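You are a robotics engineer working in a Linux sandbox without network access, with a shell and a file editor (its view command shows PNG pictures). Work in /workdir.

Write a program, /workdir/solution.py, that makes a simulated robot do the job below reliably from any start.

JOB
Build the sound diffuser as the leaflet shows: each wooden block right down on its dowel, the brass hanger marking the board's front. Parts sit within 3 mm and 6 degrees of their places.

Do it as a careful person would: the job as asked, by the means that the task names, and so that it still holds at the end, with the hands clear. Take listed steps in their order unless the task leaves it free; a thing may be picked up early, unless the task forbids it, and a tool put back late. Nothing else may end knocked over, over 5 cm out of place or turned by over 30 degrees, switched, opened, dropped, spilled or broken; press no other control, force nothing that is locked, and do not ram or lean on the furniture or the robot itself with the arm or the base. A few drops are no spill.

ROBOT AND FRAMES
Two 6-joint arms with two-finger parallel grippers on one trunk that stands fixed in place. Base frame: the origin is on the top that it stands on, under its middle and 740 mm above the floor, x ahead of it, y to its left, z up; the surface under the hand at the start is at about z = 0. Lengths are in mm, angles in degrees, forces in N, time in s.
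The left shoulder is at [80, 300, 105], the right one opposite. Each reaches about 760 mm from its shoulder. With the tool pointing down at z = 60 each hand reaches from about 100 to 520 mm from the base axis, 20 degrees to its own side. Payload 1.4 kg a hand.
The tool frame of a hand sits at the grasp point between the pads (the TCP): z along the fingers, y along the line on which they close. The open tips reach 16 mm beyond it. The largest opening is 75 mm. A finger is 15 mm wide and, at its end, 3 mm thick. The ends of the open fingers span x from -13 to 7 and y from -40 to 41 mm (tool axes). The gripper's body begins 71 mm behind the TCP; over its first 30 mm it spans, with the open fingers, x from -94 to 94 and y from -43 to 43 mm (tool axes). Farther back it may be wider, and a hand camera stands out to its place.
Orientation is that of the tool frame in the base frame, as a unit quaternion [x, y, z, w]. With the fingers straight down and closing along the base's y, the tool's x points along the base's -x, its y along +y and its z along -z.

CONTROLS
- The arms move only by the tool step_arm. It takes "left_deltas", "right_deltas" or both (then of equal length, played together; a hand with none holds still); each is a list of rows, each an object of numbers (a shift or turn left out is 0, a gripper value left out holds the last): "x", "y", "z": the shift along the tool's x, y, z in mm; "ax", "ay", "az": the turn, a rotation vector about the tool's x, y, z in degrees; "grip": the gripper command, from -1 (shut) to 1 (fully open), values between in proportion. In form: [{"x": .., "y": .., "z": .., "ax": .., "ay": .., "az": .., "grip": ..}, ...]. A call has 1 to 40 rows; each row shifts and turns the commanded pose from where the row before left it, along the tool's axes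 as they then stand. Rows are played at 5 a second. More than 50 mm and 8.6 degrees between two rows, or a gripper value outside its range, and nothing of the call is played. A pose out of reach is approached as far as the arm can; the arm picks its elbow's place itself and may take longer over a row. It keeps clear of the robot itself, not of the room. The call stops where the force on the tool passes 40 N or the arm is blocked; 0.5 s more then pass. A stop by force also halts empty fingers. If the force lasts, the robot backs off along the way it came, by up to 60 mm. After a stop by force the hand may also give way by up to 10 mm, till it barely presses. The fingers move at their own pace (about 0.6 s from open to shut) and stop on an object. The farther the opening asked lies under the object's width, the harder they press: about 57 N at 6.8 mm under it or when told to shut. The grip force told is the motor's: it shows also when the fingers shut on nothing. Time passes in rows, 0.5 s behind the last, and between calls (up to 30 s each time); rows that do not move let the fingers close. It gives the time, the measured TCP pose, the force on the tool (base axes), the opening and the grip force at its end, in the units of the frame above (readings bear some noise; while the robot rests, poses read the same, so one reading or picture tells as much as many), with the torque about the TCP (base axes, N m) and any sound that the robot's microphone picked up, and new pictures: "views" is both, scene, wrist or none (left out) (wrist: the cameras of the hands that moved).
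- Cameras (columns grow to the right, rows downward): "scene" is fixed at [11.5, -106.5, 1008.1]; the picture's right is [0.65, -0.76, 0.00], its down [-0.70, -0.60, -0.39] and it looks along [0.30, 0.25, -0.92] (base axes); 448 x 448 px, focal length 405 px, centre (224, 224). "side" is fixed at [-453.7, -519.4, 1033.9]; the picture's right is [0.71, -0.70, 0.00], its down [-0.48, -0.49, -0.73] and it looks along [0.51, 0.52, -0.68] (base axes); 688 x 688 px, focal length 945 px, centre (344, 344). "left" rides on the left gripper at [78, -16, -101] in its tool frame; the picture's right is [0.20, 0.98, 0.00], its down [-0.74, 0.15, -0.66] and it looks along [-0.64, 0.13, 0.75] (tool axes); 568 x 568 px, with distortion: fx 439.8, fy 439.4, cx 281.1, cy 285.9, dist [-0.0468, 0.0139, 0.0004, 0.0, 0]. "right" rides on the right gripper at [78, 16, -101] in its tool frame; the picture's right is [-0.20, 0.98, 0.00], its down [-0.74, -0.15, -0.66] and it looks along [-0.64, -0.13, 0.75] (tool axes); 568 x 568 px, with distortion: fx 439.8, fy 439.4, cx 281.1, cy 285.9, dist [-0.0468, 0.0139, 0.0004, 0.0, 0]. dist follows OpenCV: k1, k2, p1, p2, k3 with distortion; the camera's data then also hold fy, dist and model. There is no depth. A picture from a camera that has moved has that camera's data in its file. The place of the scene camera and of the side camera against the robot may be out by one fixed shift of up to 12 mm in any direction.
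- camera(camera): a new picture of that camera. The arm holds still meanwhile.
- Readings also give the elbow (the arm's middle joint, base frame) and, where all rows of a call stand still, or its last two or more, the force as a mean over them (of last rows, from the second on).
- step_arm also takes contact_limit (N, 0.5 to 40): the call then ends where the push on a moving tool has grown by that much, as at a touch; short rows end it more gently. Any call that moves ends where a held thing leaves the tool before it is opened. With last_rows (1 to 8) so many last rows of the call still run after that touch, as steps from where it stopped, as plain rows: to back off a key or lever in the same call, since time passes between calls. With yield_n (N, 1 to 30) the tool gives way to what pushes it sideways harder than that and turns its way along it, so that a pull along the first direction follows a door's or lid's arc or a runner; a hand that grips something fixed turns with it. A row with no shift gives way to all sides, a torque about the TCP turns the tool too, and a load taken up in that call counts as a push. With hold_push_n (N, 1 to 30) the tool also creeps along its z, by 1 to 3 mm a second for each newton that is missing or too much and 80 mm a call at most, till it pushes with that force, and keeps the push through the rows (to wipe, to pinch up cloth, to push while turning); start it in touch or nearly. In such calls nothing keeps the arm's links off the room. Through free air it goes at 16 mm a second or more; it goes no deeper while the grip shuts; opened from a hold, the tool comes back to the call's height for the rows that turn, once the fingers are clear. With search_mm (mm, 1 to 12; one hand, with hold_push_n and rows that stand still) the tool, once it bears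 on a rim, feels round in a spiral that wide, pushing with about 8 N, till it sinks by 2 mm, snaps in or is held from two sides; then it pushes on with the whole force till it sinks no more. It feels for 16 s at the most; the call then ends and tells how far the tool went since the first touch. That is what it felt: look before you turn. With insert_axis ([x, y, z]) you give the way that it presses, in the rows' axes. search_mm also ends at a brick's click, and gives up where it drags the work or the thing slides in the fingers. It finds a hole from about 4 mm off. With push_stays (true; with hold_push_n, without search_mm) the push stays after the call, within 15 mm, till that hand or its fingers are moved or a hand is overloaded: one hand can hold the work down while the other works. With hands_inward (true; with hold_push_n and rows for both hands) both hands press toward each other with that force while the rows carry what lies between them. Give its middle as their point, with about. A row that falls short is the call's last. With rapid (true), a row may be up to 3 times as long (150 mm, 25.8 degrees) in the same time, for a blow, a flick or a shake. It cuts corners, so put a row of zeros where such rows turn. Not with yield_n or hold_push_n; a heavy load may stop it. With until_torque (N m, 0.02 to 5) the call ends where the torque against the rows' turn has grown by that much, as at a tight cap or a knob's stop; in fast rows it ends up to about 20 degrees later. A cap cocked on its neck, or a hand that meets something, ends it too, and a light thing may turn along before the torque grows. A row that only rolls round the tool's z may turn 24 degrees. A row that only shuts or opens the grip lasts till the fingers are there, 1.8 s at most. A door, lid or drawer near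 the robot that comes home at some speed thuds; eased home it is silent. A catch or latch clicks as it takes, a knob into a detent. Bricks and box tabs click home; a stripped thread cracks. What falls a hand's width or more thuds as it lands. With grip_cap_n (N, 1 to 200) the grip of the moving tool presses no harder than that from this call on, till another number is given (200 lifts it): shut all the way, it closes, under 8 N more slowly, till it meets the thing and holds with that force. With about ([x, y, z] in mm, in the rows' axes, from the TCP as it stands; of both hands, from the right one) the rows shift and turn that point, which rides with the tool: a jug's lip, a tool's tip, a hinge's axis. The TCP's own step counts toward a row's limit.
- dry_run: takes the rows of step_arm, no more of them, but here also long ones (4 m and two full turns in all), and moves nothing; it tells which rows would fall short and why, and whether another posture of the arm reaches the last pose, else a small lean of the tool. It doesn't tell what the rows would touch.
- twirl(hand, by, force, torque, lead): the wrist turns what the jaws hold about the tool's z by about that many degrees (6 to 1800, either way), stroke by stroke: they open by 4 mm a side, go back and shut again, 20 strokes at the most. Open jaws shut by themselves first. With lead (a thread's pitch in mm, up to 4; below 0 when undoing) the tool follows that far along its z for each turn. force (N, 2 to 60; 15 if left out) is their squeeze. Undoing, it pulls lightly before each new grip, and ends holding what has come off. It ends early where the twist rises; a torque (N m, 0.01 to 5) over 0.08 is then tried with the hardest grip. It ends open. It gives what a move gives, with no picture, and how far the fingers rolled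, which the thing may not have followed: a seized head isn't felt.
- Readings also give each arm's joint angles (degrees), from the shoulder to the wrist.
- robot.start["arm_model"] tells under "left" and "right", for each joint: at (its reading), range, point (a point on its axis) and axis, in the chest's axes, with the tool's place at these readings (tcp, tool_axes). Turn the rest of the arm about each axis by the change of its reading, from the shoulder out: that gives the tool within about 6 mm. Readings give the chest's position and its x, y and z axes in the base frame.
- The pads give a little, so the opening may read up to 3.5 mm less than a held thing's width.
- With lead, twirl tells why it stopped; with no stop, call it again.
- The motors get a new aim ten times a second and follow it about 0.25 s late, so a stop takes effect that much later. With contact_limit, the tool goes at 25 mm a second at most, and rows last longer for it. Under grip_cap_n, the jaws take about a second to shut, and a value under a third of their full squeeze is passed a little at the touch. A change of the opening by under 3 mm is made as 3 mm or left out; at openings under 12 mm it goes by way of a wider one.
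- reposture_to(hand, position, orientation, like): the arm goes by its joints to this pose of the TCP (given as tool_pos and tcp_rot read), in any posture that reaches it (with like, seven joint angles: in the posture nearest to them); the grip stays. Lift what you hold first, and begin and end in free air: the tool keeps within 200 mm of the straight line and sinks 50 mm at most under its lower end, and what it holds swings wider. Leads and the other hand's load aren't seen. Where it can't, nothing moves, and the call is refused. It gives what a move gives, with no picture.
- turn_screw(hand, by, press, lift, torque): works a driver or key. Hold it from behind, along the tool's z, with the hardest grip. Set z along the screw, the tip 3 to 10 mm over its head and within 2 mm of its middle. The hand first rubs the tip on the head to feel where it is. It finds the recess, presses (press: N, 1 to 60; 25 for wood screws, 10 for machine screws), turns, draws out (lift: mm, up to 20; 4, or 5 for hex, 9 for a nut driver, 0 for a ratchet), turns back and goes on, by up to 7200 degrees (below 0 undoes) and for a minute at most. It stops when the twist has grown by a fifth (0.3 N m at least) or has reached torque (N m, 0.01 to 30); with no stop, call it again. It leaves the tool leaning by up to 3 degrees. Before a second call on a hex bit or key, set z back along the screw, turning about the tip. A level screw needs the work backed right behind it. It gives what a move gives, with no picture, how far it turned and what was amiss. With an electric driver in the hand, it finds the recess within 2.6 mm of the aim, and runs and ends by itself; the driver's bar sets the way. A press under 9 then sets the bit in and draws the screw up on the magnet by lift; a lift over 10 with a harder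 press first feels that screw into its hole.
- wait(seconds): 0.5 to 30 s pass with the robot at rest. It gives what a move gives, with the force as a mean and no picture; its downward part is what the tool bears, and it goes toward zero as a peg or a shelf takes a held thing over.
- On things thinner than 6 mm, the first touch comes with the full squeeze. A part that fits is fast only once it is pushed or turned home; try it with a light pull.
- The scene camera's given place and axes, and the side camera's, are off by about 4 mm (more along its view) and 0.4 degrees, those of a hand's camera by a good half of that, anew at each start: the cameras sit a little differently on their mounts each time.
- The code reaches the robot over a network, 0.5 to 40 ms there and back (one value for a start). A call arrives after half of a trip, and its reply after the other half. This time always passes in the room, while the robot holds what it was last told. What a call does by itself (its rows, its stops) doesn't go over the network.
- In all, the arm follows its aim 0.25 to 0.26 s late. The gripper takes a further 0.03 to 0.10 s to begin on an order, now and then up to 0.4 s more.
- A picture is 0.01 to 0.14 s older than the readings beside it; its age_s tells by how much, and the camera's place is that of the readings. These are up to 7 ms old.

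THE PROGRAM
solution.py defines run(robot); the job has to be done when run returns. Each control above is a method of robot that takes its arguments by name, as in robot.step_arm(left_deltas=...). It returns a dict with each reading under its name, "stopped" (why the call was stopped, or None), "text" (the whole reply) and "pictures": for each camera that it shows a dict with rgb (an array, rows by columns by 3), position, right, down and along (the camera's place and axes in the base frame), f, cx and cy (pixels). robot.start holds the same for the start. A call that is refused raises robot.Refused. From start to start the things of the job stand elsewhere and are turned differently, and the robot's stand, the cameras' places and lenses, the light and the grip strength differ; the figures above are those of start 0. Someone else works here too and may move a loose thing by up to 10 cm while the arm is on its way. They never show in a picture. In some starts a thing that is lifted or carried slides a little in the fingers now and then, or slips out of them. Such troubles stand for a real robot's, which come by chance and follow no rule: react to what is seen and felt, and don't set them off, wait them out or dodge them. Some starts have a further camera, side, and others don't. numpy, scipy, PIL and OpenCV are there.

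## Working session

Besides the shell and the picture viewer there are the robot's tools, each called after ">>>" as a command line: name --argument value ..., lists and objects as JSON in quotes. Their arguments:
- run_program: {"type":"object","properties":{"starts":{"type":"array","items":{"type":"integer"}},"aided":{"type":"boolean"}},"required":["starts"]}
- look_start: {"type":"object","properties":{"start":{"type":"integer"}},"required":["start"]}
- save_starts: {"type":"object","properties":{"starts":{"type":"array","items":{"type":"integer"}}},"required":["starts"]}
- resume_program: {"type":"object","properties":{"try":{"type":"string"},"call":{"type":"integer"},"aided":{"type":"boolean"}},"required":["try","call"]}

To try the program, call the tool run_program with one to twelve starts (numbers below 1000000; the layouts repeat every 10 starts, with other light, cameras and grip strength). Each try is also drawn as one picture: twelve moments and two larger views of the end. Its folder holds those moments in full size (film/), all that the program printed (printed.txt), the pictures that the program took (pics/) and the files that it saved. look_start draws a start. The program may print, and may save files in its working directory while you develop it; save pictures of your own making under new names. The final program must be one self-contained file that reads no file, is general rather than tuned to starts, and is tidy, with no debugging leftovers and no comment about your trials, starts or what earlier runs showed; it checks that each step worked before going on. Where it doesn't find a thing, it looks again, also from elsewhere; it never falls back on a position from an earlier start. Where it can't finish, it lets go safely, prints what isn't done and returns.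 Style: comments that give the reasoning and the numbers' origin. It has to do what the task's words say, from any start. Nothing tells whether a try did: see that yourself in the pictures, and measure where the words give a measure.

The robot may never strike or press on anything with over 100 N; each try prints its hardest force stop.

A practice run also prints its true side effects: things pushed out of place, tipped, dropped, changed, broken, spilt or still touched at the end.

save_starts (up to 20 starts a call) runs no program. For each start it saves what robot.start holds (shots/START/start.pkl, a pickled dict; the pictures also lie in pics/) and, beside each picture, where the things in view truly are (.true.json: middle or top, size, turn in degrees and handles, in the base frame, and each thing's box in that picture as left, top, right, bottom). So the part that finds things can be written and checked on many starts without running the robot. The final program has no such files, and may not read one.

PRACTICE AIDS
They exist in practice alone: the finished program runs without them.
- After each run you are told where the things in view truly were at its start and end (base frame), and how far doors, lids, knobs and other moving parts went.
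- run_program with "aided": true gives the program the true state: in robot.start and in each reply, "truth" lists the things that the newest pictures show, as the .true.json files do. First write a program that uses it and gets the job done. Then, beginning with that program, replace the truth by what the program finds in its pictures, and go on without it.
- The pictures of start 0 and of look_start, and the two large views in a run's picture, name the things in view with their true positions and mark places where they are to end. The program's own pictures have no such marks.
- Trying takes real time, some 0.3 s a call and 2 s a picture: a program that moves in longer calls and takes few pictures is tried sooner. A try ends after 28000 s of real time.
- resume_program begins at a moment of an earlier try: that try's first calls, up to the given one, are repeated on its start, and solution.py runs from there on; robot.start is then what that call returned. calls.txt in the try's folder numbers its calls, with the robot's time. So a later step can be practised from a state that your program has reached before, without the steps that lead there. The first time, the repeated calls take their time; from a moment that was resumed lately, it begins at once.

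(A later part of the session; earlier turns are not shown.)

>>> run_program --starts '[100,101,102,103,104,105,106,107,108,109,110,111]'

```text
start 100: the program ran to its end; ended at 424 s after 390 calls; force stops 0; side effects: none; picture: runs/016_start100/film.png
truly, at the start (base frame, mm): diffuser board middle [327.0, 102.0, 16.0], turned -92.0 degrees; white diffuser block middle [221.0, 234.0, 13.0], turned -77.0 degrees; white diffuser block middle [321.0, -105.0, 13.0], turned -80.0 degrees; white diffuser block middle [146.0, 224.0, 13.0], turned -73.0 degrees; red diffuser block middle [159.0, -12.0, 24.0], turned -94.0 degrees; white diffuser block middle [315.0, 224.0, 13.0], turned -93.0 degrees; red diffuser block middle [312.0, -30.0, 24.0], turned -108.0 degrees; blue diffuser block middle [299.0, 285.0, 34.0], turned -76.0 degrees; red diffuser block middle [181.0, -68.0, 24.0], turned -93.0 degrees; blue diffuser block middle [385.0, 221.0, 34.0], turned -90.0 degrees; black diffuser block middle [376.0, -47.0, 45.0], turned -111.0 degrees; blue diffuser block middle [412.0, 322.0, 34.0], turned -63.0 degrees; black diffuser block middle [387.0, -121.0, 45.0], turned -110.0 degrees; blue diffuser block middle [448.0, 246.0, 34.0], turned -81.0 degrees; black diffuser block middle [455.0, -70.0, 45.0], turned -78.0 degrees; orange knob middle [415.0, 410.0, 9.0], turned -180.0 degrees
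truly, at the end (base frame, mm): diffuser board middle [327.0, 102.0, 16.0], turned -92.0 degrees; white diffuser block middle [319.0, 84.0, 31.0], turned 178.0 degrees; white diffuser block middle [284.0, 122.0, 31.0], turned -92.0 degrees; white diffuser block middle [358.0, 156.0, 31.0], turned 178.0 degrees; red diffuser block middle [281.0, 49.0, 42.0], turned -2.0 degrees; white diffuser block middle [390.0, 46.0, 31.0], turned 88.0 degrees; red diffuser block middle [321.0, 157.0, 42.0], turned -92.0 degrees; blue diffuser block middle [357.0, 119.0, 52.0], turned -93.0 degrees; red diffuser block middle [393.0, 118.0, 42.0], turned -2.0 degrees; blue diffuser block middle [317.0, 48.0, 52.0], turned -92.0 degrees; black diffuser block middle [354.0, 47.0, 63.0], turned -93.0 degrees; blue diffuser block middle [283.0, 85.0, 52.0], turned 175.0 degrees; black diffuser block middle [394.0, 154.0, 63.0], turned 178.0 degrees; blue diffuser block middle [391.0, 82.0, 52.0], turned -92.0 degrees; black diffuser block middle [320.0, 121.0, 63.0], turned -3.0 degrees; white piano key middle [307.0, 371.0, 8.0], turned -91.0 degrees
#390 Done: every block is on its dowel.

start 101: the program ran to its end; ended at 444 s after 394 calls; force stops 0; side effects: none; picture: runs/016_start101/film.png
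truly, at the start (base frame, mm): diffuser board middle [368.0, 74.0, 16.0], turned -96.0 degrees; white diffuser block middle [222.0, 121.0, 13.0], turned -65.0 degrees; white diffuser block middle [138.0, 47.0, 13.0], turned -126.0 degrees; white diffuser block middle [184.0, 249.0, 13.0], turned -100.0 degrees; red diffuser block middle [167.0, -32.0, 24.0], turned -110.0 degrees; white diffuser block middle [275.0, 210.0, 13.0], turned -65.0 degrees; red diffuser block middle [332.0, -57.0, 24.0], turned -94.0 degrees; blue diffuser block middle [320.0, 290.0, 34.0], turned -78.0 degrees; red diffuser block middle [262.0, -119.0, 24.0], turned -64.0 degrees; blue diffuser block middle [378.0, 226.0, 34.0], turned -106.0 degrees; black diffuser block middle [400.0, -63.0, 45.0], turned -95.0 degrees; blue diffuser block middle [447.0, 287.0, 34.0], turned -112.0 degrees; black diffuser block middle [385.0, -124.0, 45.0], turned -79.0 degrees; blue diffuser block middle [455.0, 221.0, 34.0], turned -92.0 degrees; black diffuser block middle [456.0, -105.0, 45.0], turned -91.0 degrees; orange knob middle [415.0, 410.0, 9.0], turned -180.0 degrees
truly, at the end (base frame, mm): diffuser board middle [368.0, 74.0, 16.0], turned -96.0 degrees; white diffuser block middle [359.0, 57.0, 31.0], turned -96.0 degrees; white diffuser block middle [427.0, 13.0, 31.0], turned 174.0 degrees; white diffuser block middle [403.0, 125.0, 31.0], turned -96.0 degrees; red diffuser block middle [319.0, 25.0, 42.0], turned -6.0 degrees; white diffuser block middle [327.0, 97.0, 31.0], turned -97.0 degrees; red diffuser block middle [367.0, 129.0, 42.0], turned -96.0 degrees; blue diffuser block middle [399.0, 89.0, 52.0], turned -96.0 degrees; red diffuser block middle [435.0, 85.0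, 42.0], turned -7.0 degrees; blue diffuser block middle [431.0, 49.0, 52.0], turned -96.0 degrees; black diffuser block middle [439.0, 121.0, 63.0], turned -96.0 degrees; blue diffuser block middle [355.0, 21.0, 52.0], turned 173.0 degrees; black diffuser block middle [363.0, 93.0, 63.0], turned -6.0 degrees; blue diffuser block middle [323.0, 61.0, 52.0], turned 172.0 degrees; black diffuser block middle [391.0, 17.0, 63.0], turned 173.0 degrees; white piano key middle [304.0, 422.0, 8.0], turned -89.0 degrees
#394 Done: every block is on its dowel.

start 102: the program ran to its end; ended at 455 s after 401 calls; force stops 0; side effects: none; picture: runs/016_start102/film.png
truly, at the start (base frame, mm): diffuser board middle [376.0, 98.0, 16.0], turned -95.0 degrees; white diffuser block middle [260.0, 233.0, 13.0], turned -91.0 degrees; white diffuser block middle [160.0, 62.0, 13.0], turned -158.0 degrees; white diffuser block middle [178.0, 196.0, 13.0], turned -52.0 degrees; red diffuser block middle [153.0, -9.0, 24.0], turned -90.0 degrees; white diffuser block middle [315.0, 221.0, 13.0], turned -87.0 degrees; red diffuser block middle [320.0, -36.0, 24.0], turned -104.0 degrees; blue diffuser block middle [331.0, 274.0, 34.0], turned -99.0 degrees; red diffuser block middle [297.0, -120.0, 24.0], turned -67.0 degrees; blue diffuser block middle [396.0, 236.0, 34.0], turned -97.0 degrees; black diffuser block middle [375.0, -66.0, 45.0], turned -87.0 degrees; blue diffuser block middle [441.0, 320.0, 34.0], turned -124.0 degrees; black diffuser block middle [385.0, -163.0, 45.0], turned -113.0 degrees; blue diffuser block middle [460.0, 238.0, 34.0], turned -87.0 degrees; black diffuser block middle [437.0, -102.0, 45.0], turned -104.0 degrees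; orange knob middle [415.0, 410.0, 9.0], turned -180.0 degrees
truly, at the end (base frame, mm): diffuser board middle [377.0, 98.0, 16.0], turned -95.0 degrees; white diffuser block middle [368.0, 80.0, 31.0], turned -94.0 degrees; white diffuser block middle [334.0, 119.0, 31.0], turned -95.0 degrees; white diffuser block middle [410.0, 150.0, 31.0], turned 175.0 degrees; red diffuser block middle [329.0, 47.0, 42.0], turned 85.0 degrees; white diffuser block middle [437.0, 38.0, 31.0], turned 85.0 degrees; red diffuser block middle [443.0, 111.0, 42.0], turned -95.0 degrees; blue diffuser block middle [407.0, 113.0, 52.0], turned 175.0 degrees; red diffuser block middle [374.0, 153.0, 42.0], turned -5.0 degrees; blue diffuser block middle [365.0, 44.0, 52.0], turned -95.0 degrees; black diffuser block middle [401.0, 41.0, 63.0], turned -5.0 degrees; blue diffuser block middle [332.0, 83.0, 52.0], turned 86.0 degrees; black diffuser block middle [371.0, 116.0, 63.0], turned -95.0 degrees; blue diffuser block middle [440.0, 74.0, 52.0], turned -95.0 degrees; black diffuser block middle [446.0, 146.0, 63.0], turned -95.0 degrees; white piano key middle [307.0, 371.0, 8.0], turned -91.0 degrees
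#401 Done: every block is on its dowel.

start 103: the program ran to its end; ended at 458 s after 407 calls; force stops 0; side effects: none; picture: runs/016_start103/film.png
truly, at the start (base frame, mm): diffuser board middle [311.0, 87.0, 16.0], turned -93.0 degrees; white diffuser block middle [207.0, 224.0, 13.0], turned -88.0 degrees; white diffuser block middle [160.0, -4.0, 13.0], turned -110.0 degrees; white diffuser block middle [114.0, 155.0, 13.0], turned -128.0 degrees; red diffuser block middle [161.0, -72.0, 24.0], turned -74.0 degrees; white diffuser block middle [265.0, 232.0, 13.0], turned -79.0 degrees; red diffuser block middle [303.0, -53.0, 24.0], turned -97.0 degrees; blue diffuser block middle [328.0, 313.0, 34.0], turned -98.0 degrees; red diffuser block middle [311.0, -162.0, 24.0], turned -99.0 degrees; blue diffuser block middle [388.0, 211.0, 34.0], turned -99.0 degrees; black diffuser block middle [380.0, -37.0, 45.0], turned -97.0 degrees; blue diffuser block middle [428.0, 306.0, 34.0], turned -67.0 degrees; black diffuser block middle [384.0, -151.0, 45.0], turned -86.0 degrees; blue diffuser block middle [443.0, 211.0, 34.0], turned -86.0 degrees; black diffuser block middle [458.0, 20.0, 45.0], turned -100.0 degrees; orange knob middle [415.0, 410.0, 9.0], turned -180.0 degrees
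truly, at the end (base frame, mm): diffuser board middle [311.0, 87.0, 16.0], turned -93.0 degrees; white diffuser block middle [302.0, 69.0, 31.0], turned 176.0 degrees; white diffuser block middle [343.0, 140.0, 31.0], turned -95.0 degrees; white diffuser block middle [268.0, 108.0, 31.0], turned -3.0 degrees; red diffuser block middle [264.0, 35.0, 42.0], turned -4.0 degrees; white diffuser block middle [373.0, 29.0, 31.0], turned 175.0 degrees; red diffuser block middle [377.0, 101.0, 42.0], turned -94.0 degrees; blue diffuser block middle [341.0, 103.0, 52.0], turned 176.0 degrees; red diffuser block middle [307.0, 142.0, 42.0], turned -4.0 degrees; blue diffuser block middle [300.0, 33.0, 52.0], turned -94.0 degrees; black diffuser block middle [337.0, 31.0, 63.0], turned -95.0 degrees; blue diffuser block middle [266.0, 71.0, 52.0], turned 176.0 degrees; black diffuser block middle [305.0, 106.0, 63.0], turned -4.0 degrees; blue diffuser block middle [375.0, 65.0, 52.0], turned -94.0 degrees; black diffuser block middle [379.0, 137.0, 63.0], turned -95.0 degrees; white piano key middle [304.0, 422.0, 8.0], turned -89.0 degrees
#140 Looking again: something has been moved
#149 Looking again: something has been moved
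#407 Done: every block is on its dowel.

start 104: the program ran to its end; ended at 524 s after 440 calls; force stops 0; side effects: none; picture: runs/016_start104/film.png
truly, at the start (base frame, mm): diffuser board middle [349.0, 94.0, 16.0], turned -89.0 degrees; white diffuser block middle [227.0, 212.0, 13.0], turned -83.0 degrees; white diffuser block middle [215.0, -39.0, 13.0], turned -90.0 degrees; white diffuser block middle [237.0, 306.0, 13.0], turned -77.0 degrees; red diffuser block middle [150.0, -73.0, 24.0], turned -95.0 degrees; white diffuser block middle [283.0, 222.0, 13.0], turned -81.0 degrees; red diffuser block middle [311.0, -51.0, 24.0], turned -85.0 degrees; blue diffuser block middle [314.0, 297.0, 34.0], turned -86.0 degrees; red diffuser block middle [272.0, -125.0, 24.0], turned -99.0 degrees; blue diffuser block middle [404.0, 227.0, 34.0], turned -90.0 degrees; black diffuser block middle [383.0, -54.0, 45.0], turned -70.0 degrees; blue diffuser block middle [418.0, 289.0, 34.0], turned -69.0 degrees; black diffuser block middle [395.0, -138.0, 45.0], turned -64.0 degrees; blue diffuser block middle [459.0, 231.0, 34.0], turned -89.0 degrees; black diffuser block middle [453.0, -31.0, 45.0], turned -125.0 degrees; orange knob middle [415.0, 410.0, 9.0], turned -180.0 degrees
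truly, at the end (base frame, mm): diffuser board middle [335.0, 36.0, 16.0], turned -90.0 degrees; white diffuser block middle [292.0, 54.0, 31.0], turned -90.0 degrees; white diffuser block middle [364.0, 91.0, 31.0], turned -180.0 degrees; white diffuser block middle [328.0, 18.0, 31.0], turned 179.0 degrees; red diffuser block middle [292.0, -19.0, 42.0], turned 0.0 degrees; white diffuser block middle [400.0, -18.0, 31.0], turned -89.0 degrees; red diffuser block middle [400.0, 55.0, 42.0], turned -90.0 degrees; blue diffuser block middle [292.0, 18.0, 52.0], turned 179.0 degrees; red diffuser block middle [327.0, 91.0, 42.0], turned 0.0 degrees; blue diffuser block middle [400.0, 19.0, 52.0], turned -90.0 degrees; black diffuser block middle [399.0, 91.0, 63.0], turned -90.0 degrees; blue diffuser block middle [364.0, 55.0, 52.0], turned 0.0 degrees; black diffuser block middle [364.0, -18.0, 63.0], turned -90.0 degrees; blue diffuser block middle [328.0, -18.0, 52.0], turned -179.0 degrees; black diffuser block middle [328.0, 54.0, 63.0], turned -180.0 degrees; white piano key middle [304.0, 422.0, 8.0], turned -89.0 degrees
#237 Looking again: the board is not seen where it was
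#240 Looking again: the arm was stopped on its way
#440 Done: every block is on its dowel.

start 105: the program ran to its end; ended at 532 s after 457 calls; force stops 0; side effects: none; picture: runs/016_start105/film.png
truly, at the start (base frame, mm): diffuser board middle [363.0, 38.0, 16.0], turned -90.0 degrees; white diffuser block middle [203.0, 132.0, 13.0], turned -123.0 degrees; white diffuser block middle [241.0, -108.0, 13.0], turned -94.0 degrees; white diffuser block middle [197.0, 225.0, 13.0], turned -64.0 degrees; red diffuser block middle [134.0, -48.0, 24.0], turned -57.0 degrees; white diffuser block middle [303.0, 178.0, 13.0], turned -91.0 degrees; red diffuser block middle [221.0, 8.0, 24.0], turned 31.0 degrees; blue diffuser block middle [300.0, 234.0, 34.0], turned -82.0 degrees; red diffuser block middle [320.0, -103.0, 24.0], turned -66.0 degrees; blue diffuser block middle [373.0, 170.0, 34.0], turned -88.0 degrees; black diffuser block middle [384.0, -98.0, 45.0], turned -78.0 degrees; blue diffuser block middle [408.0, 264.0, 34.0], turned -121.0 degrees; black diffuser block middle [381.0, -208.0, 45.0], turned -71.0 degrees; blue diffuser block middle [462.0, 204.0, 34.0], turned -87.0 degrees; black diffuser block middle [452.0, -138.0, 45.0], turned -84.0 degrees; orange knob middle [415.0, 360.0, 9.0], turned -180.0 degrees
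truly, at the end (base frame, mm): diffuser board middle [363.0, 38.0, 16.0], turned -90.0 degrees; white diffuser block middle [392.0, 93.0, 31.0], turned -90.0 degrees; white diffuser block middle [356.0, 20.0, 31.0], turned 0.0 degrees; white diffuser block middle [320.0, 56.0, 31.0], turned -90.0 degrees; red diffuser block middle [320.0, -17.0, 42.0], turned 90.0 degrees; white diffuser block middle [428.0, -16.0, 31.0], turned -90.0 degrees; red diffuser block middle [355.0, 93.0, 42.0], turned 0.0 degrees; blue diffuser block middle [320.0, 20.0, 52.0], turned -180.0 degrees; red diffuser block middle [428.0, 56.0, 42.0], turned -90.0 degrees; blue diffuser block middle [428.0, 20.0, 52.0], turned 0.0 degrees; black diffuser block middle [428.0, 92.0, 63.0], turned 0.0 degrees; blue diffuser block middle [356.0, -16.0, 52.0], turned 90.0 degrees; black diffuser block middle [392.0, -16.0, 63.0], turned -90.0 degrees; blue diffuser block middle [392.0, 56.0, 52.0], turned -90.0 degrees; black diffuser block middle [356.0, 56.0, 63.0], turned -90.0 degrees; white piano key middle [309.0, 423.0, 8.0], turned -90.0 degrees
#98 Looking again: the white block is not where it was
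#457 Done: every block is on its dowel.

start 106: the program ran to its end; ended at 563 s after 448 calls; force stops 0; side effects: none; picture: runs/016_start106/film.png
truly, at the start (base frame, mm): diffuser board middle [288.0, 48.0, 16.0], turned -86.0 degrees; white diffuser block middle [140.0, 154.0, 13.0], turned -79.0 degrees; white diffuser block middle [129.0, -23.0, 13.0], turned -113.0 degrees; white diffuser block middle [192.0, 237.0, 13.0], turned -92.0 degrees; red diffuser block middle [96.0, -83.0, 24.0], turned -83.0 degrees; white diffuser block middle [207.0, 180.0, 13.0], turned -114.0 degrees; red diffuser block middle [252.0, -105.0, 24.0], turned -67.0 degrees; blue diffuser block middle [279.0, 250.0, 34.0], turned -71.0 degrees; red diffuser block middle [344.0, -160.0, 24.0], turned -93.0 degrees; blue diffuser block middle [329.0, 187.0, 34.0], turned -93.0 degrees; black diffuser block middle [343.0, -100.0, 45.0], turned -33.0 degrees; blue diffuser block middle [344.0, 271.0, 34.0], turned -105.0 degrees; black diffuser block middle [406.0, -168.0, 45.0], turned -79.0 degrees; blue diffuser block middle [426.0, 86.0, 34.0], turned -80.0 degrees; black diffuser block middle [412.0, -80.0, 45.0], turned -73.0 degrees; orange knob middle [365.0, 360.0, 9.0], turned -180.0 degrees
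truly, at the end (base frame, mm): diffuser board middle [288.0, 48.0, 16.0], turned -86.0 degrees; white diffuser block middle [244.0, 63.0, 31.0], turned -176.0 degrees; white diffuser block middle [282.0, 29.0, 31.0], turned -87.0 degrees; white diffuser block middle [356.0, -2.0, 31.0], turned -176.0 degrees; red diffuser block middle [248.0, -9.0, 42.0], turned -86.0 degrees; white diffuser block middle [313.0, 104.0, 31.0], turned -86.0 degrees; red diffuser block middle [352.0, 70.0, 42.0], turned 4.0 degrees; blue diffuser block middle [246.0, 27.0, 52.0], turned -177.0 degrees; red diffuser block middle [277.0, 102.0, 42.0], turned -177.0 degrees; blue diffuser block middle [284.0, -7.0, 52.0], turned -176.0 degrees; black diffuser block middle [320.0, -4.0, 63.0], turned -87.0 degrees; blue diffuser block middle [316.0, 68.0, 52.0], turned -177.0 degrees; black diffuser block middle [350.0, 106.0, 63.0], turned -86.0 degrees; blue diffuser block middle [354.0, 34.0, 52.0], turned -176.0 degrees; black diffuser block middle [280.0, 65.0, 63.0], turned -87.0 degrees; white piano key middle [259.0, 423.0, 8.0], turned -90.0 degrees
#52 Looking again: the white block is not where it was
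#127 Looking again: the red block is not where it was
#448 Done: every block is on its dowel.

start 107: the program ran to its end; ended at 463 s after 442 calls; force stops 0; side effects: none; picture: runs/016_start107/film.png
truly, at the start (base frame, mm): diffuser board middle [379.0, 83.0, 16.0], turned -96.0 degrees; white diffuser block middle [210.0, 231.0, 13.0], turned -107.0 degrees; white diffuser block middle [312.0, -107.0, 13.0], turned -92.0 degrees; white diffuser block middle [157.0, 164.0, 13.0], turned -63.0 degrees; red diffuser block middle [126.0, -37.0, 24.0], turned -54.0 degrees; white diffuser block middle [234.0, 96.0, 13.0], turned -96.0 degrees; red diffuser block middle [311.0, -41.0, 24.0], turned -90.0 degrees; blue diffuser block middle [310.0, 313.0, 34.0], turned -85.0 degrees; red diffuser block middle [329.0, -166.0, 24.0], turned -127.0 degrees; blue diffuser block middle [369.0, 222.0, 34.0], turned -81.0 degrees; black diffuser block middle [383.0, -54.0, 45.0], turned -91.0 degrees; blue diffuser block middle [411.0, 306.0, 34.0], turned -88.0 degrees; black diffuser block middle [423.0, -145.0, 45.0], turned -74.0 degrees; blue diffuser block middle [479.0, 250.0, 34.0], turned -77.0 degrees; black diffuser block middle [466.0, -59.0, 45.0], turned -103.0 degrees; orange knob middle [415.0, 410.0, 9.0], turned -180.0 degrees
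truly, at the end (base frame, mm): diffuser board middle [379.0, 83.0, 16.0], turned -96.0 degrees; white diffuser block middle [370.0, 66.0, 31.0], turned -95.0 degrees; white diffuser block middle [439.0, 22.0, 31.0], turned -96.0 degrees; white diffuser block middle [338.0, 105.0, 31.0], turned 85.0 degrees; red diffuser block middle [331.0, 32.0, 42.0], turned -6.0 degrees; white diffuser block middle [414.0, 134.0, 31.0], turned 176.0 degrees; red diffuser block middle [446.0, 94.0, 42.0], turned -96.0 degrees; blue diffuser block middle [366.0, 29.0, 52.0], turned -96.0 degrees; red diffuser block middle [377.0, 138.0, 42.0], turned -96.0 degrees; blue diffuser block middle [410.0, 98.0, 52.0], turned -96.0 degrees; black diffuser block middle [450.0, 131.0, 63.0], turned -95.0 degrees; blue diffuser block middle [334.0, 69.0, 52.0], turned 175.0 degrees; black diffuser block middle [403.0, 26.0, 63.0], turned -96.0 degrees; blue diffuser block middle [442.0, 59.0, 52.0], turned -96.0 degrees; black diffuser block middle [374.0, 102.0, 63.0], turned -96.0 degrees; white piano key middle [307.0, 371.0, 8.0], turned -91.0 degrees
#442 Done: every block is on its dowel.

start 108: the program ran to its end; ended at 514 s after 459 calls; force stops 0; side effects: none; picture: runs/016_start108/film.png
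truly, at the start (base frame, mm): diffuser board middle [296.0, 41.0, 16.0], turned -86.0 degrees; white diffuser block middle [200.0, 180.0, 13.0], turned -103.0 degrees; white diffuser block middle [249.0, -120.0, 13.0], turned -81.0 degrees; white diffuser block middle [265.0, 188.0, 13.0], turned -80.0 degrees; red diffuser block middle [126.0, -76.0, 24.0], turned -113.0 degrees; white diffuser block middle [371.0, 176.0, 13.0], turned 109.0 degrees; red diffuser block middle [319.0, -105.0, 24.0], turned -20.0 degrees; blue diffuser block middle [323.0, 236.0, 34.0], turned -104.0 degrees; red diffuser block middle [367.0, -184.0, 24.0], turned -58.0 degrees; blue diffuser block middle [464.0, 97.0, 34.0], turned -95.0 degrees; black diffuser block middle [389.0, -105.0, 45.0], turned -106.0 degrees; blue diffuser block middle [414.0, 247.0, 34.0], turned -97.0 degrees; black diffuser block middle [449.0, -163.0, 45.0], turned -115.0 degrees; blue diffuser block middle [438.0, 171.0, 34.0], turned 111.0 degrees; black diffuser block middle [488.0, -37.0, 45.0], turned -108.0 degrees; orange knob middle [415.0, 360.0, 9.0], turned -180.0 degrees
truly, at the end (base frame, mm): diffuser board middle [296.0, 41.0, 16.0], turned -86.0 degrees; white diffuser block middle [290.0, 22.0, 31.0], turned -86.0 degrees; white diffuser block middle [252.0, 56.0, 31.0], turned -176.0 degrees; white diffuser block middle [321.0, 97.0, 31.0], turned -176.0 degrees; red diffuser block middle [257.0, -17.0, 42.0], turned -86.0 degrees; white diffuser block middle [366.0, -8.0, 31.0], turned 94.0 degrees; red diffuser block middle [360.0, 64.0, 42.0], turned 95.0 degrees; blue diffuser block middle [324.0, 61.0, 52.0], turned -176.0 degrees; red diffuser block middle [285.0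, 95.0, 42.0], turned -86.0 degrees; blue diffuser block middle [294.0, -14.0, 52.0], turned -176.0 degrees; black diffuser block middle [288.0, 59.0, 63.0], turned -175.0 degrees; blue diffuser block middle [255.0, 20.0, 52.0], turned 94.0 degrees; black diffuser block middle [330.0, -11.0, 63.0], turned -176.0 degrees; blue diffuser block middle [363.0, 27.0, 52.0], turned 94.0 degrees; black diffuser block middle [358.0, 100.0, 63.0], turned -175.0 degrees; white piano key middle [309.0, 423.0, 8.0], turned -90.0 degrees
#459 Done: every block is on its dowel.

start 109: the program ran to its end; ended at 514 s after 408 calls; force stops 0; side effects: none; picture: runs/016_start109/film.png
truly, at the start (base frame, mm): diffuser board middle [366.0, 84.0, 16.0], turned -87.0 degrees; white diffuser block middle [248.0, 236.0, 13.0], turned -96.0 degrees; white diffuser block middle [210.0, -14.0, 13.0], turned -72.0 degrees; white diffuser block middle [118.0, 167.0, 13.0], turned -52.0 degrees; red diffuser block middle [128.0, -52.0, 24.0], turned -75.0 degrees; white diffuser block middle [214.0, 164.0, 13.0], turned -99.0 degrees; red diffuser block middle [181.0, 89.0, 24.0], turned -60.0 degrees; blue diffuser block middle [328.0, 288.0, 34.0], turned -84.0 degrees; red diffuser block middle [305.0, -150.0, 24.0], turned -86.0 degrees; blue diffuser block middle [391.0, 225.0, 34.0], turned -100.0 degrees; black diffuser block middle [390.0, -48.0, 45.0], turned -96.0 degrees; blue diffuser block middle [420.0, 332.0, 34.0], turned -117.0 degrees; black diffuser block middle [493.0, -116.0, 45.0], turned -105.0 degrees; blue diffuser block middle [449.0, 272.0, 34.0], turned -79.0 degrees; black diffuser block middle [371.0, -103.0, 45.0], turned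 -82.0 degrees; orange knob middle [415.0, 410.0, 9.0], turned -180.0 degrees
truly, at the end (base frame, mm): diffuser board middle [366.0, 84.0, 16.0], turned -87.0 degrees; white diffuser block middle [392.0, 140.0, 31.0], turned -87.0 degrees; white diffuser block middle [322.0, 101.0, 31.0], turned 93.0 degrees; white diffuser block middle [434.0, 34.0, 31.0], turned -86.0 degrees; red diffuser block middle [325.0, 28.0, 42.0], turned -87.0 degrees; white diffuser block middle [360.0, 66.0, 31.0], turned -177.0 degrees; red diffuser block middle [431.0, 106.0, 42.0], turned -87.0 degrees; blue diffuser block middle [361.0, 30.0, 52.0], turned -87.0 degrees; red diffuser block middle [356.0, 139.0, 42.0], turned -87.0 degrees; blue diffuser block middle [432.0, 70.0, 52.0], turned 3.0 degrees; black diffuser block middle [398.0, 31.0, 63.0], turned 3.0 degrees; blue diffuser block middle [324.0, 64.0, 52.0], turned 93.0 degrees; black diffuser block middle [358.0, 102.0, 63.0], turned 3.0 degrees; blue diffuser block middle [395.0, 104.0, 52.0], turned -87.0 degrees; black diffuser block middle [429.0, 142.0, 63.0], turned -178.0 degrees; white piano key middle [304.0, 422.0, 8.0], turned -89.0 degrees
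#358 Looking again: the black block is not where it was
#408 Done: every block is on its dowel.

start 110: the program ran to its end; ended at 406 s after 375 calls; force stops 0; side effects: none; picture: runs/016_start110/film.png
truly, at the start (base frame, mm): diffuser board middle [327.0, 102.0, 16.0], turned -92.0 degrees; white diffuser block middle [221.0, 234.0, 13.0], turned -77.0 degrees; white diffuser block middle [321.0, -105.0, 13.0], turned -80.0 degrees; white diffuser block middle [146.0, 224.0, 13.0], turned -73.0 degrees; red diffuser block middle [159.0, -12.0, 24.0], turned -94.0 degrees; white diffuser block middle [315.0, 224.0, 13.0], turned -93.0 degrees; red diffuser block middle [312.0, -30.0, 24.0], turned -108.0 degrees; blue diffuser block middle [299.0, 285.0, 34.0], turned -76.0 degrees; red diffuser block middle [181.0, -68.0, 24.0], turned -93.0 degrees; blue diffuser block middle [385.0, 221.0, 34.0], turned -90.0 degrees; black diffuser block middle [376.0, -47.0, 45.0], turned -111.0 degrees; blue diffuser block middle [412.0, 322.0, 34.0], turned -63.0 degrees; black diffuser block middle [387.0, -121.0, 45.0], turned -110.0 degrees; blue diffuser block middle [448.0, 246.0, 34.0], turned -81.0 degrees; black diffuser block middle [455.0, -70.0, 45.0], turned -78.0 degrees; orange knob middle [415.0, 410.0, 9.0], turned -180.0 degrees
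truly, at the end (base frame, mm): diffuser board middle [327.0, 102.0, 16.0], turned -92.0 degrees; white diffuser block middle [319.0, 84.0, 31.0], turned -92.0 degrees; white diffuser block middle [284.0, 122.0, 31.0], turned -92.0 degrees; white diffuser block middle [358.0, 156.0, 31.0], turned 178.0 degrees; red diffuser block middle [282.0, 49.0, 42.0], turned -2.0 degrees; white diffuser block middle [390.0, 45.0, 31.0], turned 88.0 degrees; red diffuser block middle [321.0, 157.0, 42.0], turned -92.0 degrees; blue diffuser block middle [317.0, 48.0, 52.0], turned -92.0 degrees; red diffuser block middle [393.0, 118.0, 42.0], turned -92.0 degrees; blue diffuser block middle [391.0, 82.0, 52.0], turned -92.0 degrees; black diffuser block middle [354.0, 47.0, 63.0], turned -92.0 degrees; blue diffuser block middle [282.0, 85.0, 52.0], turned 178.0 degrees; black diffuser block middle [394.0, 154.0, 63.0], turned 178.0 degrees; blue diffuser block middle [357.0, 119.0, 52.0], turned -92.0 degrees; black diffuser block middle [320.0, 121.0, 63.0], turned -2.0 degrees; white piano key middle [304.0, 422.0, 8.0], turned -89.0 degrees
#375 Done: every block is on its dowel.

start 111: the program ran to its end; ended at 446 s after 390 calls; force stops 0; side effects: none; picture: runs/016_start111/film.png
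truly, at the start (base frame, mm): diffuser board middle [368.0, 74.0, 16.0], turned -96.0 degrees; white diffuser block middle [222.0, 121.0, 13.0], turned -65.0 degrees; white diffuser block middle [138.0, 47.0, 13.0], turned -126.0 degrees; white diffuser block middle [184.0, 249.0, 13.0], turned -100.0 degrees; red diffuser block middle [167.0, -32.0, 24.0], turned -110.0 degrees; white diffuser block middle [275.0, 210.0, 13.0], turned -65.0 degrees; red diffuser block middle [332.0, -57.0, 24.0], turned -94.0 degrees; blue diffuser block middle [320.0, 290.0, 34.0], turned -78.0 degrees; red diffuser block middle [262.0, -119.0, 24.0], turned -64.0 degrees; blue diffuser block middle [378.0, 226.0, 34.0], turned -106.0 degrees; black diffuser block middle [400.0, -63.0, 45.0], turned -95.0 degrees; blue diffuser block middle [447.0, 287.0, 34.0], turned -112.0 degrees; black diffuser block middle [385.0, -124.0, 45.0], turned -79.0 degrees; blue diffuser block middle [455.0, 221.0, 34.0], turned -92.0 degrees; black diffuser block middle [456.0, -105.0, 45.0], turned -91.0 degrees; orange knob middle [415.0, 410.0, 9.0], turned -180.0 degrees
truly, at the end (base frame, mm): diffuser board middle [368.0, 74.0, 16.0], turned -96.0 degrees; white diffuser block middle [403.0, 125.0, 31.0], turned -96.0 degrees; white diffuser block middle [359.0, 57.0, 31.0], turned -8.0 degrees; white diffuser block middle [427.0, 13.0, 31.0], turned -96.0 degrees; red diffuser block middle [367.0, 129.0, 42.0], turned -6.0 degrees; white diffuser block middle [327.0, 97.0, 31.0], turned -6.0 degrees; red diffuser block middle [435.0, 85.0, 42.0], turned -97.0 degrees; blue diffuser block middle [399.0, 89.0, 52.0], turned -96.0 degrees; red diffuser block middle [319.0, 25.0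, 42.0], turned -7.0 degrees; blue diffuser block middle [431.0, 49.0, 52.0], turned -97.0 degrees; black diffuser block middle [439.0, 121.0, 63.0], turned -96.0 degrees; blue diffuser block middle [323.0, 61.0, 52.0], turned 174.0 degrees; black diffuser block middle [363.0, 93.0, 63.0], turned -6.0 degrees; blue diffuser block middle [355.0, 21.0, 52.0], turned -96.0 degrees; black diffuser block middle [391.0, 17.0, 63.0], turned 174.0 degrees; white piano key middle [304.0, 422.0, 8.0], turned -89.0 degrees
#390 Done: every block is on its dowel.
```

```bash
cd /workdir; ls; cat mk.sh; wc -l src/*; ls runs | tail -20
```

```text
mk.sh
pics
runs
shots
solution.py
src
start0
tmp
#!/bin/sh
cd /workdir; cat src/[a-z]_*.py > solution.py; for f in "$@"; do cat tmp/$f.py >> solution.py; done; python3 -c "import ast;ast.parse(open('solution.py').read())"
   147 src/a_geom.py
   239 src/b_shapes.py
   245 src/c_view.py
   214 src/d_find.py
    62 src/e_chain.py
   256 src/f_arm.py
   321 src/g_bench.py
   378 src/h_plan.py
   297 src/i_job.py
  2159 total
013_start4
013_start5
013_start6
013_start7
013_start8
013_start9
014_start14
015_start0
016_start100
016_start101
016_start102
016_start103
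016_start104
016_start105
016_start106
016_start107
016_start108
016_start109
016_start110
016_start111
```

```bash
cd /workdir; ls runs/016_start104 | head -30; grep -n "" runs/016_start104/printed.txt | head -60
```

```text
calls.txt
film
film.png
found005.jpg
found259.jpg
log.pkl
look008.jpg
look011.jpg
look014.jpg
look019.jpg
look022.jpg
look025.jpg
look032.jpg
look039.jpg
look047.jpg
look052.jpg
look059.jpg
look068.jpg
look073.jpg
look080.jpg
look089.jpg
look094.jpg
look101.jpg
look107.jpg
look112.jpg
look119.jpg
look129.jpg
look134.jpg
look141.jpg
look149.jpg
1:#237 Looking again: the board is not seen where it was
2:#240 Looking again: the arm was stopped on its way
3:#440 Done: every block is on its dowel.
```

```bash
cd /workdir; cat src/i_job.py
```

```text
# --------------------------------------------------------------------------------------
# Doing the job
# --------------------------------------------------------------------------------------
TOUCH = 18.0                # N; the joints' friction alone reads as up to 15
NUDGES = np.array([(0, 0, 0), (0, 0, 0), (1, 0, 0), (-1, 0, 0), (0, 1, 0), (0, -1, 0)])
MOST_STEPS, MOST_TROUBLES = 120, 9      # in all (undisturbed: about 20), and in a row
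ROUNDS = grid((430, 290, 150), (-230, -90, 50, 190, 330), (0,))     # looks that cover the table


class Job:
    def __init__(self, robot):
        self.robot, self.bench = robot, Bench(robot)
        self.arms, self.planner = self.bench.arms, Planner(self.bench)
        self.active = None      # the arm that is at work
        # A fit to a picture that shows next to nothing can fail numerically (ValueError).
        self.setbacks = Trouble, robot.Refused, ValueError

    # ----- getting about -----
    def travel(self, arm, goal, opening=None):
        path, arm.parked = self.planner.route(arm, goal, arm.skin()), False
        if not path:
            raise Trouble("there is no free way")
        if arm.follow(path, opening=opening) or not within(arm.pose, goal, 30, 12):
            # Only the way back is sure to be free.
            reached = length(path - arm.angles).argmin()
            arm.follow([arm.angles, *path[reached::-1][:6]])
            raise Trouble("the arm was stopped on its way")

    def park(self, arm):
        """Out to its own side, clear of the other arm and of the fixed camera's sight."""
        if not arm.parked:
            self.travel(arm, pose(leaning(25 * arm.sign, 5), (280, 400 * arm.sign, 155)))
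            arm.parked = True

    def take_turn(self, arm):
        """Only one arm is over the work at a time."""
        for other in self.arms:
            if other is not arm:
                self.park(other)
        self.active = arm

    # ----- finding and calibrating -----
    def look_at(self, faces, anchor=None):
        """A hand's view of one of the faces (middle, normal); None if no hand gets there."""
        lookout = self.planner.lookout(faces)
        if not lookout:
            return None
        self.planner.looks.append(lookout)
        arm, tool = lookout
        self.take_turn(arm)
        self.travel(arm, tool, OPEN)
        return self.bench.look(arm, anchor)

    def views(self, scene):
        """Pictures of the table from one place after another."""
        yield scene
        if "side" in self.robot.start["pictures"]:
            yield self.bench.overview("side")
        yield from filter(None, (self.look_at([(place, UP)]) for place in ROUNDS))

    def calibrate(self, arm):
        """Looks at the board with the hand turned three ways; more if a look fails."""
        bench, good = self.bench, 0
        self.take_turn(arm)
        for yaw, lean, height in ((-45, 10, 60), (0, 10, 45), (-90, 5, 45),
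                                  (-25, 20, 70), (-65, 15, 50), (20, 5, 55)):
            tool = self.planner.vantage(arm, bench.board.pose[:3, 3], yaw * arm.sign, lean, height)
            try:
                self.travel(arm, tool, OPEN)
                bench.look(arm, bench.board)
            except Trouble:
                continue
            arm.calibrated, good = True, good + 1
            if good == 3:
                return bench.place_fixtures()
        arm.uncalibrate()
        raise Trouble(f"the {arm.side} hand does not see the board")

    def overlook(self):
        """Parks the arms and checks the table in the fixed camera's view, which it returns."""
        for arm in self.arms:
            self.park(arm)
        scene = self.bench.overview("scene")
        self.bench.forget(self.bench.moved(scene))
        self.bench.find_kit(scene)
        return scene

    def survey(self):
        """Brings what is known about the table up to date."""
        bench, scene = self.bench, self.overlook()
        if not any(map(bench.find_kit, self.views(scene))):
            raise Trouble("the board or the leaflet is not found")
        if not bench.blocks:
            bench.find_laid_out(scene)
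        for arm in self.arms:
            if not arm.calibrated:
                self.calibrate(arm)
        hints = list(bench.hints(scene))
        for place in (*hints, *hints, *ROUNDS):     # a second look is from another side
            if bench.sought() and (view := self.look_at([(place, UP)])):
                bench.search(view)
        for block in bench.loose() * 2:     # two looks at most
            if not (block.upright() or block.hole_known) and block in bench.blocks:
                self.look_at(block.ends(), block)

    # ----- handling -----
    def approach(self, move):
        """Finds the block with the hand's camera and brings the fingers down beside it."""
        arm, grasp, source = move.arm, move.grasp, move.source
        bench, block = self.bench, source.block
        block.pose, known = source.frame, len(bench.blocks)
        self.travel(arm, backed(block.pose @ grasp, source.lift), move.width + source.play)
        for _ in range(3):
            bench.look(arm, block)
            if block.cell or not within(block.pose, source.frame, 20, 30):
                raise Trouble("the block does not lie as it was thought to")
            goal = block.pose @ grasp
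            if within(backed(goal, source.lift), arm.pose, 10, 5):
                break
            arm.line(backed(goal, source.lift))
        if len(bench.blocks) < known or bench.moved(bench.overview("scene")):
            raise Trouble("something has been moved")       # it may be in the hand's way now

        arm.settle(backed(goal, source.lift - HOVER + 6), 2.5)
        if not arm.settle(goal, 1.5, 5, contact_limit=TOUCH):
            raise Trouble("the hand met something on the way down")
        bench.forget([block])

    def shove(self, move):
        """Where the block ends up is left to the next survey."""
        arm, way = move.arm, move.target.frame[:3, 3] - move.source.frame[:3, 3]
        self.approach(move)
        arm.line(shifted(arm.pose, way + 5 * unit(way)), speed=6, contact_limit=TOUCH)
        arm.line(shifted(arm.pose, move.source.lift * UP - 5 * unit(way)))

    def pick(self, move):
        arm, block = move.arm, move.source.block
        self.approach(move)
        arm.grip(0)
        if abs(arm.opening + 1 - move.width) > 3:   # the pads give by about 1 mm
            raise Trouble("the fingers did not close on the block")
        arm.load, arm.grasp = block, inverse(arm.pose) @ block.pose
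        arm.grasp[1, 3] = 0                     # the fingers have centred it

    def withdraw(self, arm):
        """Slowly straight up, if the hand or its load is down among the seated blocks."""
        points = apply(arm.pose, arm.skin())
        tops = [block.top() for block in self.bench.seated() if block.distance(points).min() < 5]
        if self.bench.board.distance(points).min() < DOWEL:
            tops.append(DOWEL_TOP)
        if tops and max(tops) + 8 > points[:, 2].min():
            arm.line(raised(arm.pose, max(tops) + 8 - points[:, 2].min()), speed=10)

    def release(self, arm, frame):
        """Lets go of the block, which is at this pose, and checks that it stays there."""
        block, arm.load = arm.load, None
        block.pose = frame
        self.bench.blocks.append(block)
        arm.grip(arm.opening + 1 + RELEASE_PLAY)
        arm.line(raised(arm.pose, block.top() + 15 - apply(arm.pose, TIP)[:, 2].min()))
        self.bench.look(arm, block)

    def set_down(self, arm, frame):
        self.withdraw(arm)
        self.travel(arm, raised(frame, HOVER) @ inverse(arm.grasp))
        self.bench.look(arm)
        arm.settle(raised(frame, 5) @ inverse(arm.grasp), 3)
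        arm.press(frame @ inverse(arm.grasp), (4, 12), -1.5)
        block = Block(arm.load.colour, arm.pose @ arm.grasp)
        if block.bottom() > 6:
            raise Trouble("the block does not come down to the table")
        self.release(arm, block.levelled().pose)

    def seat(self, arm, cell, frame):
        """Lowers the block past each neighbour's top and the dowel's tip, and presses it home."""
        bench, block, board = self.bench, arm.load, self.bench.board
        quarter = next(quarter for quarter in quarters(np.eye(4))
                       if within(board.seat(cell) @ quarter, frame, np.inf, 45))
        to_foot = pose(position=(0, 0, -block.height / 2))

        def tool_for(level, above, nudge=0):
            shift = self.planner.berth(block, cell, level) + nudge + (0, 0, level + above)
            return shifted(board.seat(cell) @ quarter, shift) @ inverse(arm.grasp)

        def line_up(level, nudge):
            # The hole's chamfer takes up about 1.5 mm.
            slop = 0.8 if level == DOWEL else 1.2
            arm.settle(tool_for(level, 5, nudge), slop, 3, arm.grasp @ to_foot)

        def goes_home():
            arm.press(tool_for(0, 0), (5, 12, 20), -0.8)
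            return (arm.pose @ arm.grasp)[2, 3] - board.seat(cell)[2, 3] < 3

        levels = self.planner.levels(cell)
        self.travel(arm, tool_for(levels[0], 14))
        bench.look(arm, board)
        seen_from = arm.pose[2, 3]
        for level in levels:
            for attempt, nudge in enumerate(NUDGES):
                line_up(level, nudge)
                if attempt or seen_from - arm.pose[2, 3] > 25:      # errors grow with the way
                    bench.look(arm, board)
                    seen_from = arm.pose[2, 3]
                    line_up(level, nudge)
                passed = arm.press(tool_for(level, 0, nudge), (8, 14), 3)
                if passed and (level > DOWEL or goes_home()):
                    break
            else:
                raise Trouble("the block does not go in")
        self.release(arm, board.seat(cell) @ quarter)

    def let_go(self, arm):
        """The last resort: straight down till the block rests on something, and open."""
        depth = apply(arm.pose, arm.skin())[:, 2].min()
        arm.line(raised(arm.pose, -depth), contact_limit=TOUCH)
        arm.load = None
        arm.grip(arm.opening + RELEASE_PLAY)
        arm.line(raised(arm.pose, 60))

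    def free_hands(self):
        """Ends whatever a trouble broke off: nothing held, and the hands out of the work."""
        for arm in self.arms:
            if arm.shut and not arm.load:
                arm.grip(arm.opening + RELEASE_PLAY)
            self.withdraw(arm)
            if arm.load:
                self.overlook()
                self.set_down(arm, self.planner.resting_place(arm))
            self.park(arm)

    # ----- the whole job -----
    def step(self, troubled):
        """Does the next thing that is needed; returns whether the job is done."""
        bench = self.bench
        if troubled:
            self.free_hands()
        if troubled or not bench.all_found() or not bench.unfinished():
            self.survey()
        if not bench.unfinished():
            return True
        move = self.planner.next_move(bench.unfinished()[0])
        self.take_turn(move.arm)
        if not move.width:
            self.shove(move)
        elif move.target.cell:
            self.pick(move)
            self.seat(move.arm, move.target.cell, move.target.frame)
        else:
            self.pick(move)
            self.set_down(move.arm, move.target.frame)
        return False

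    def build(self):
        troubles = 0
        for _ in range(MOST_STEPS):
            try:
                if self.step(troubles > 0):
                    return
                troubles = 0
            except self.setbacks as trouble:
                print("Looking again:", trouble)
                troubles += 1
                if troubles == MOST_TROUBLES:
                    return
                if self.active:
                    self.planner.failures.append((self.active, self.active.pose))
                    if troubles % 4 == 0:       # the fault may lie in what the arm has learnt
                        self.active.uncalibrate()

    def finish(self):
        """Leaves the hands empty and clear, and says what is not done."""
        for attempt in range(4):
            try:
                for arm in self.arms:
                    if arm.load and attempt > 1:
                        self.let_go(arm)
                self.free_hands()
                break
            except self.setbacks as trouble:
                print("Clearing the hands:", trouble)
        missing = [f"{len(self.bench.empty_cells(colour))} {colour}"
                   for colour in self.bench.unfinished()]
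        if not self.bench.board.plan:
            print("Not done: the leaflet could not be read, so no block was placed.")
        elif missing:
            print("Not done: blocks still to be placed:", ", ".join(missing))
        else:
            print("Done: every block is on its dowel.")


def run(robot):
    job = Job(robot)
    try:
        job.build()
    finally:
        job.finish()
```

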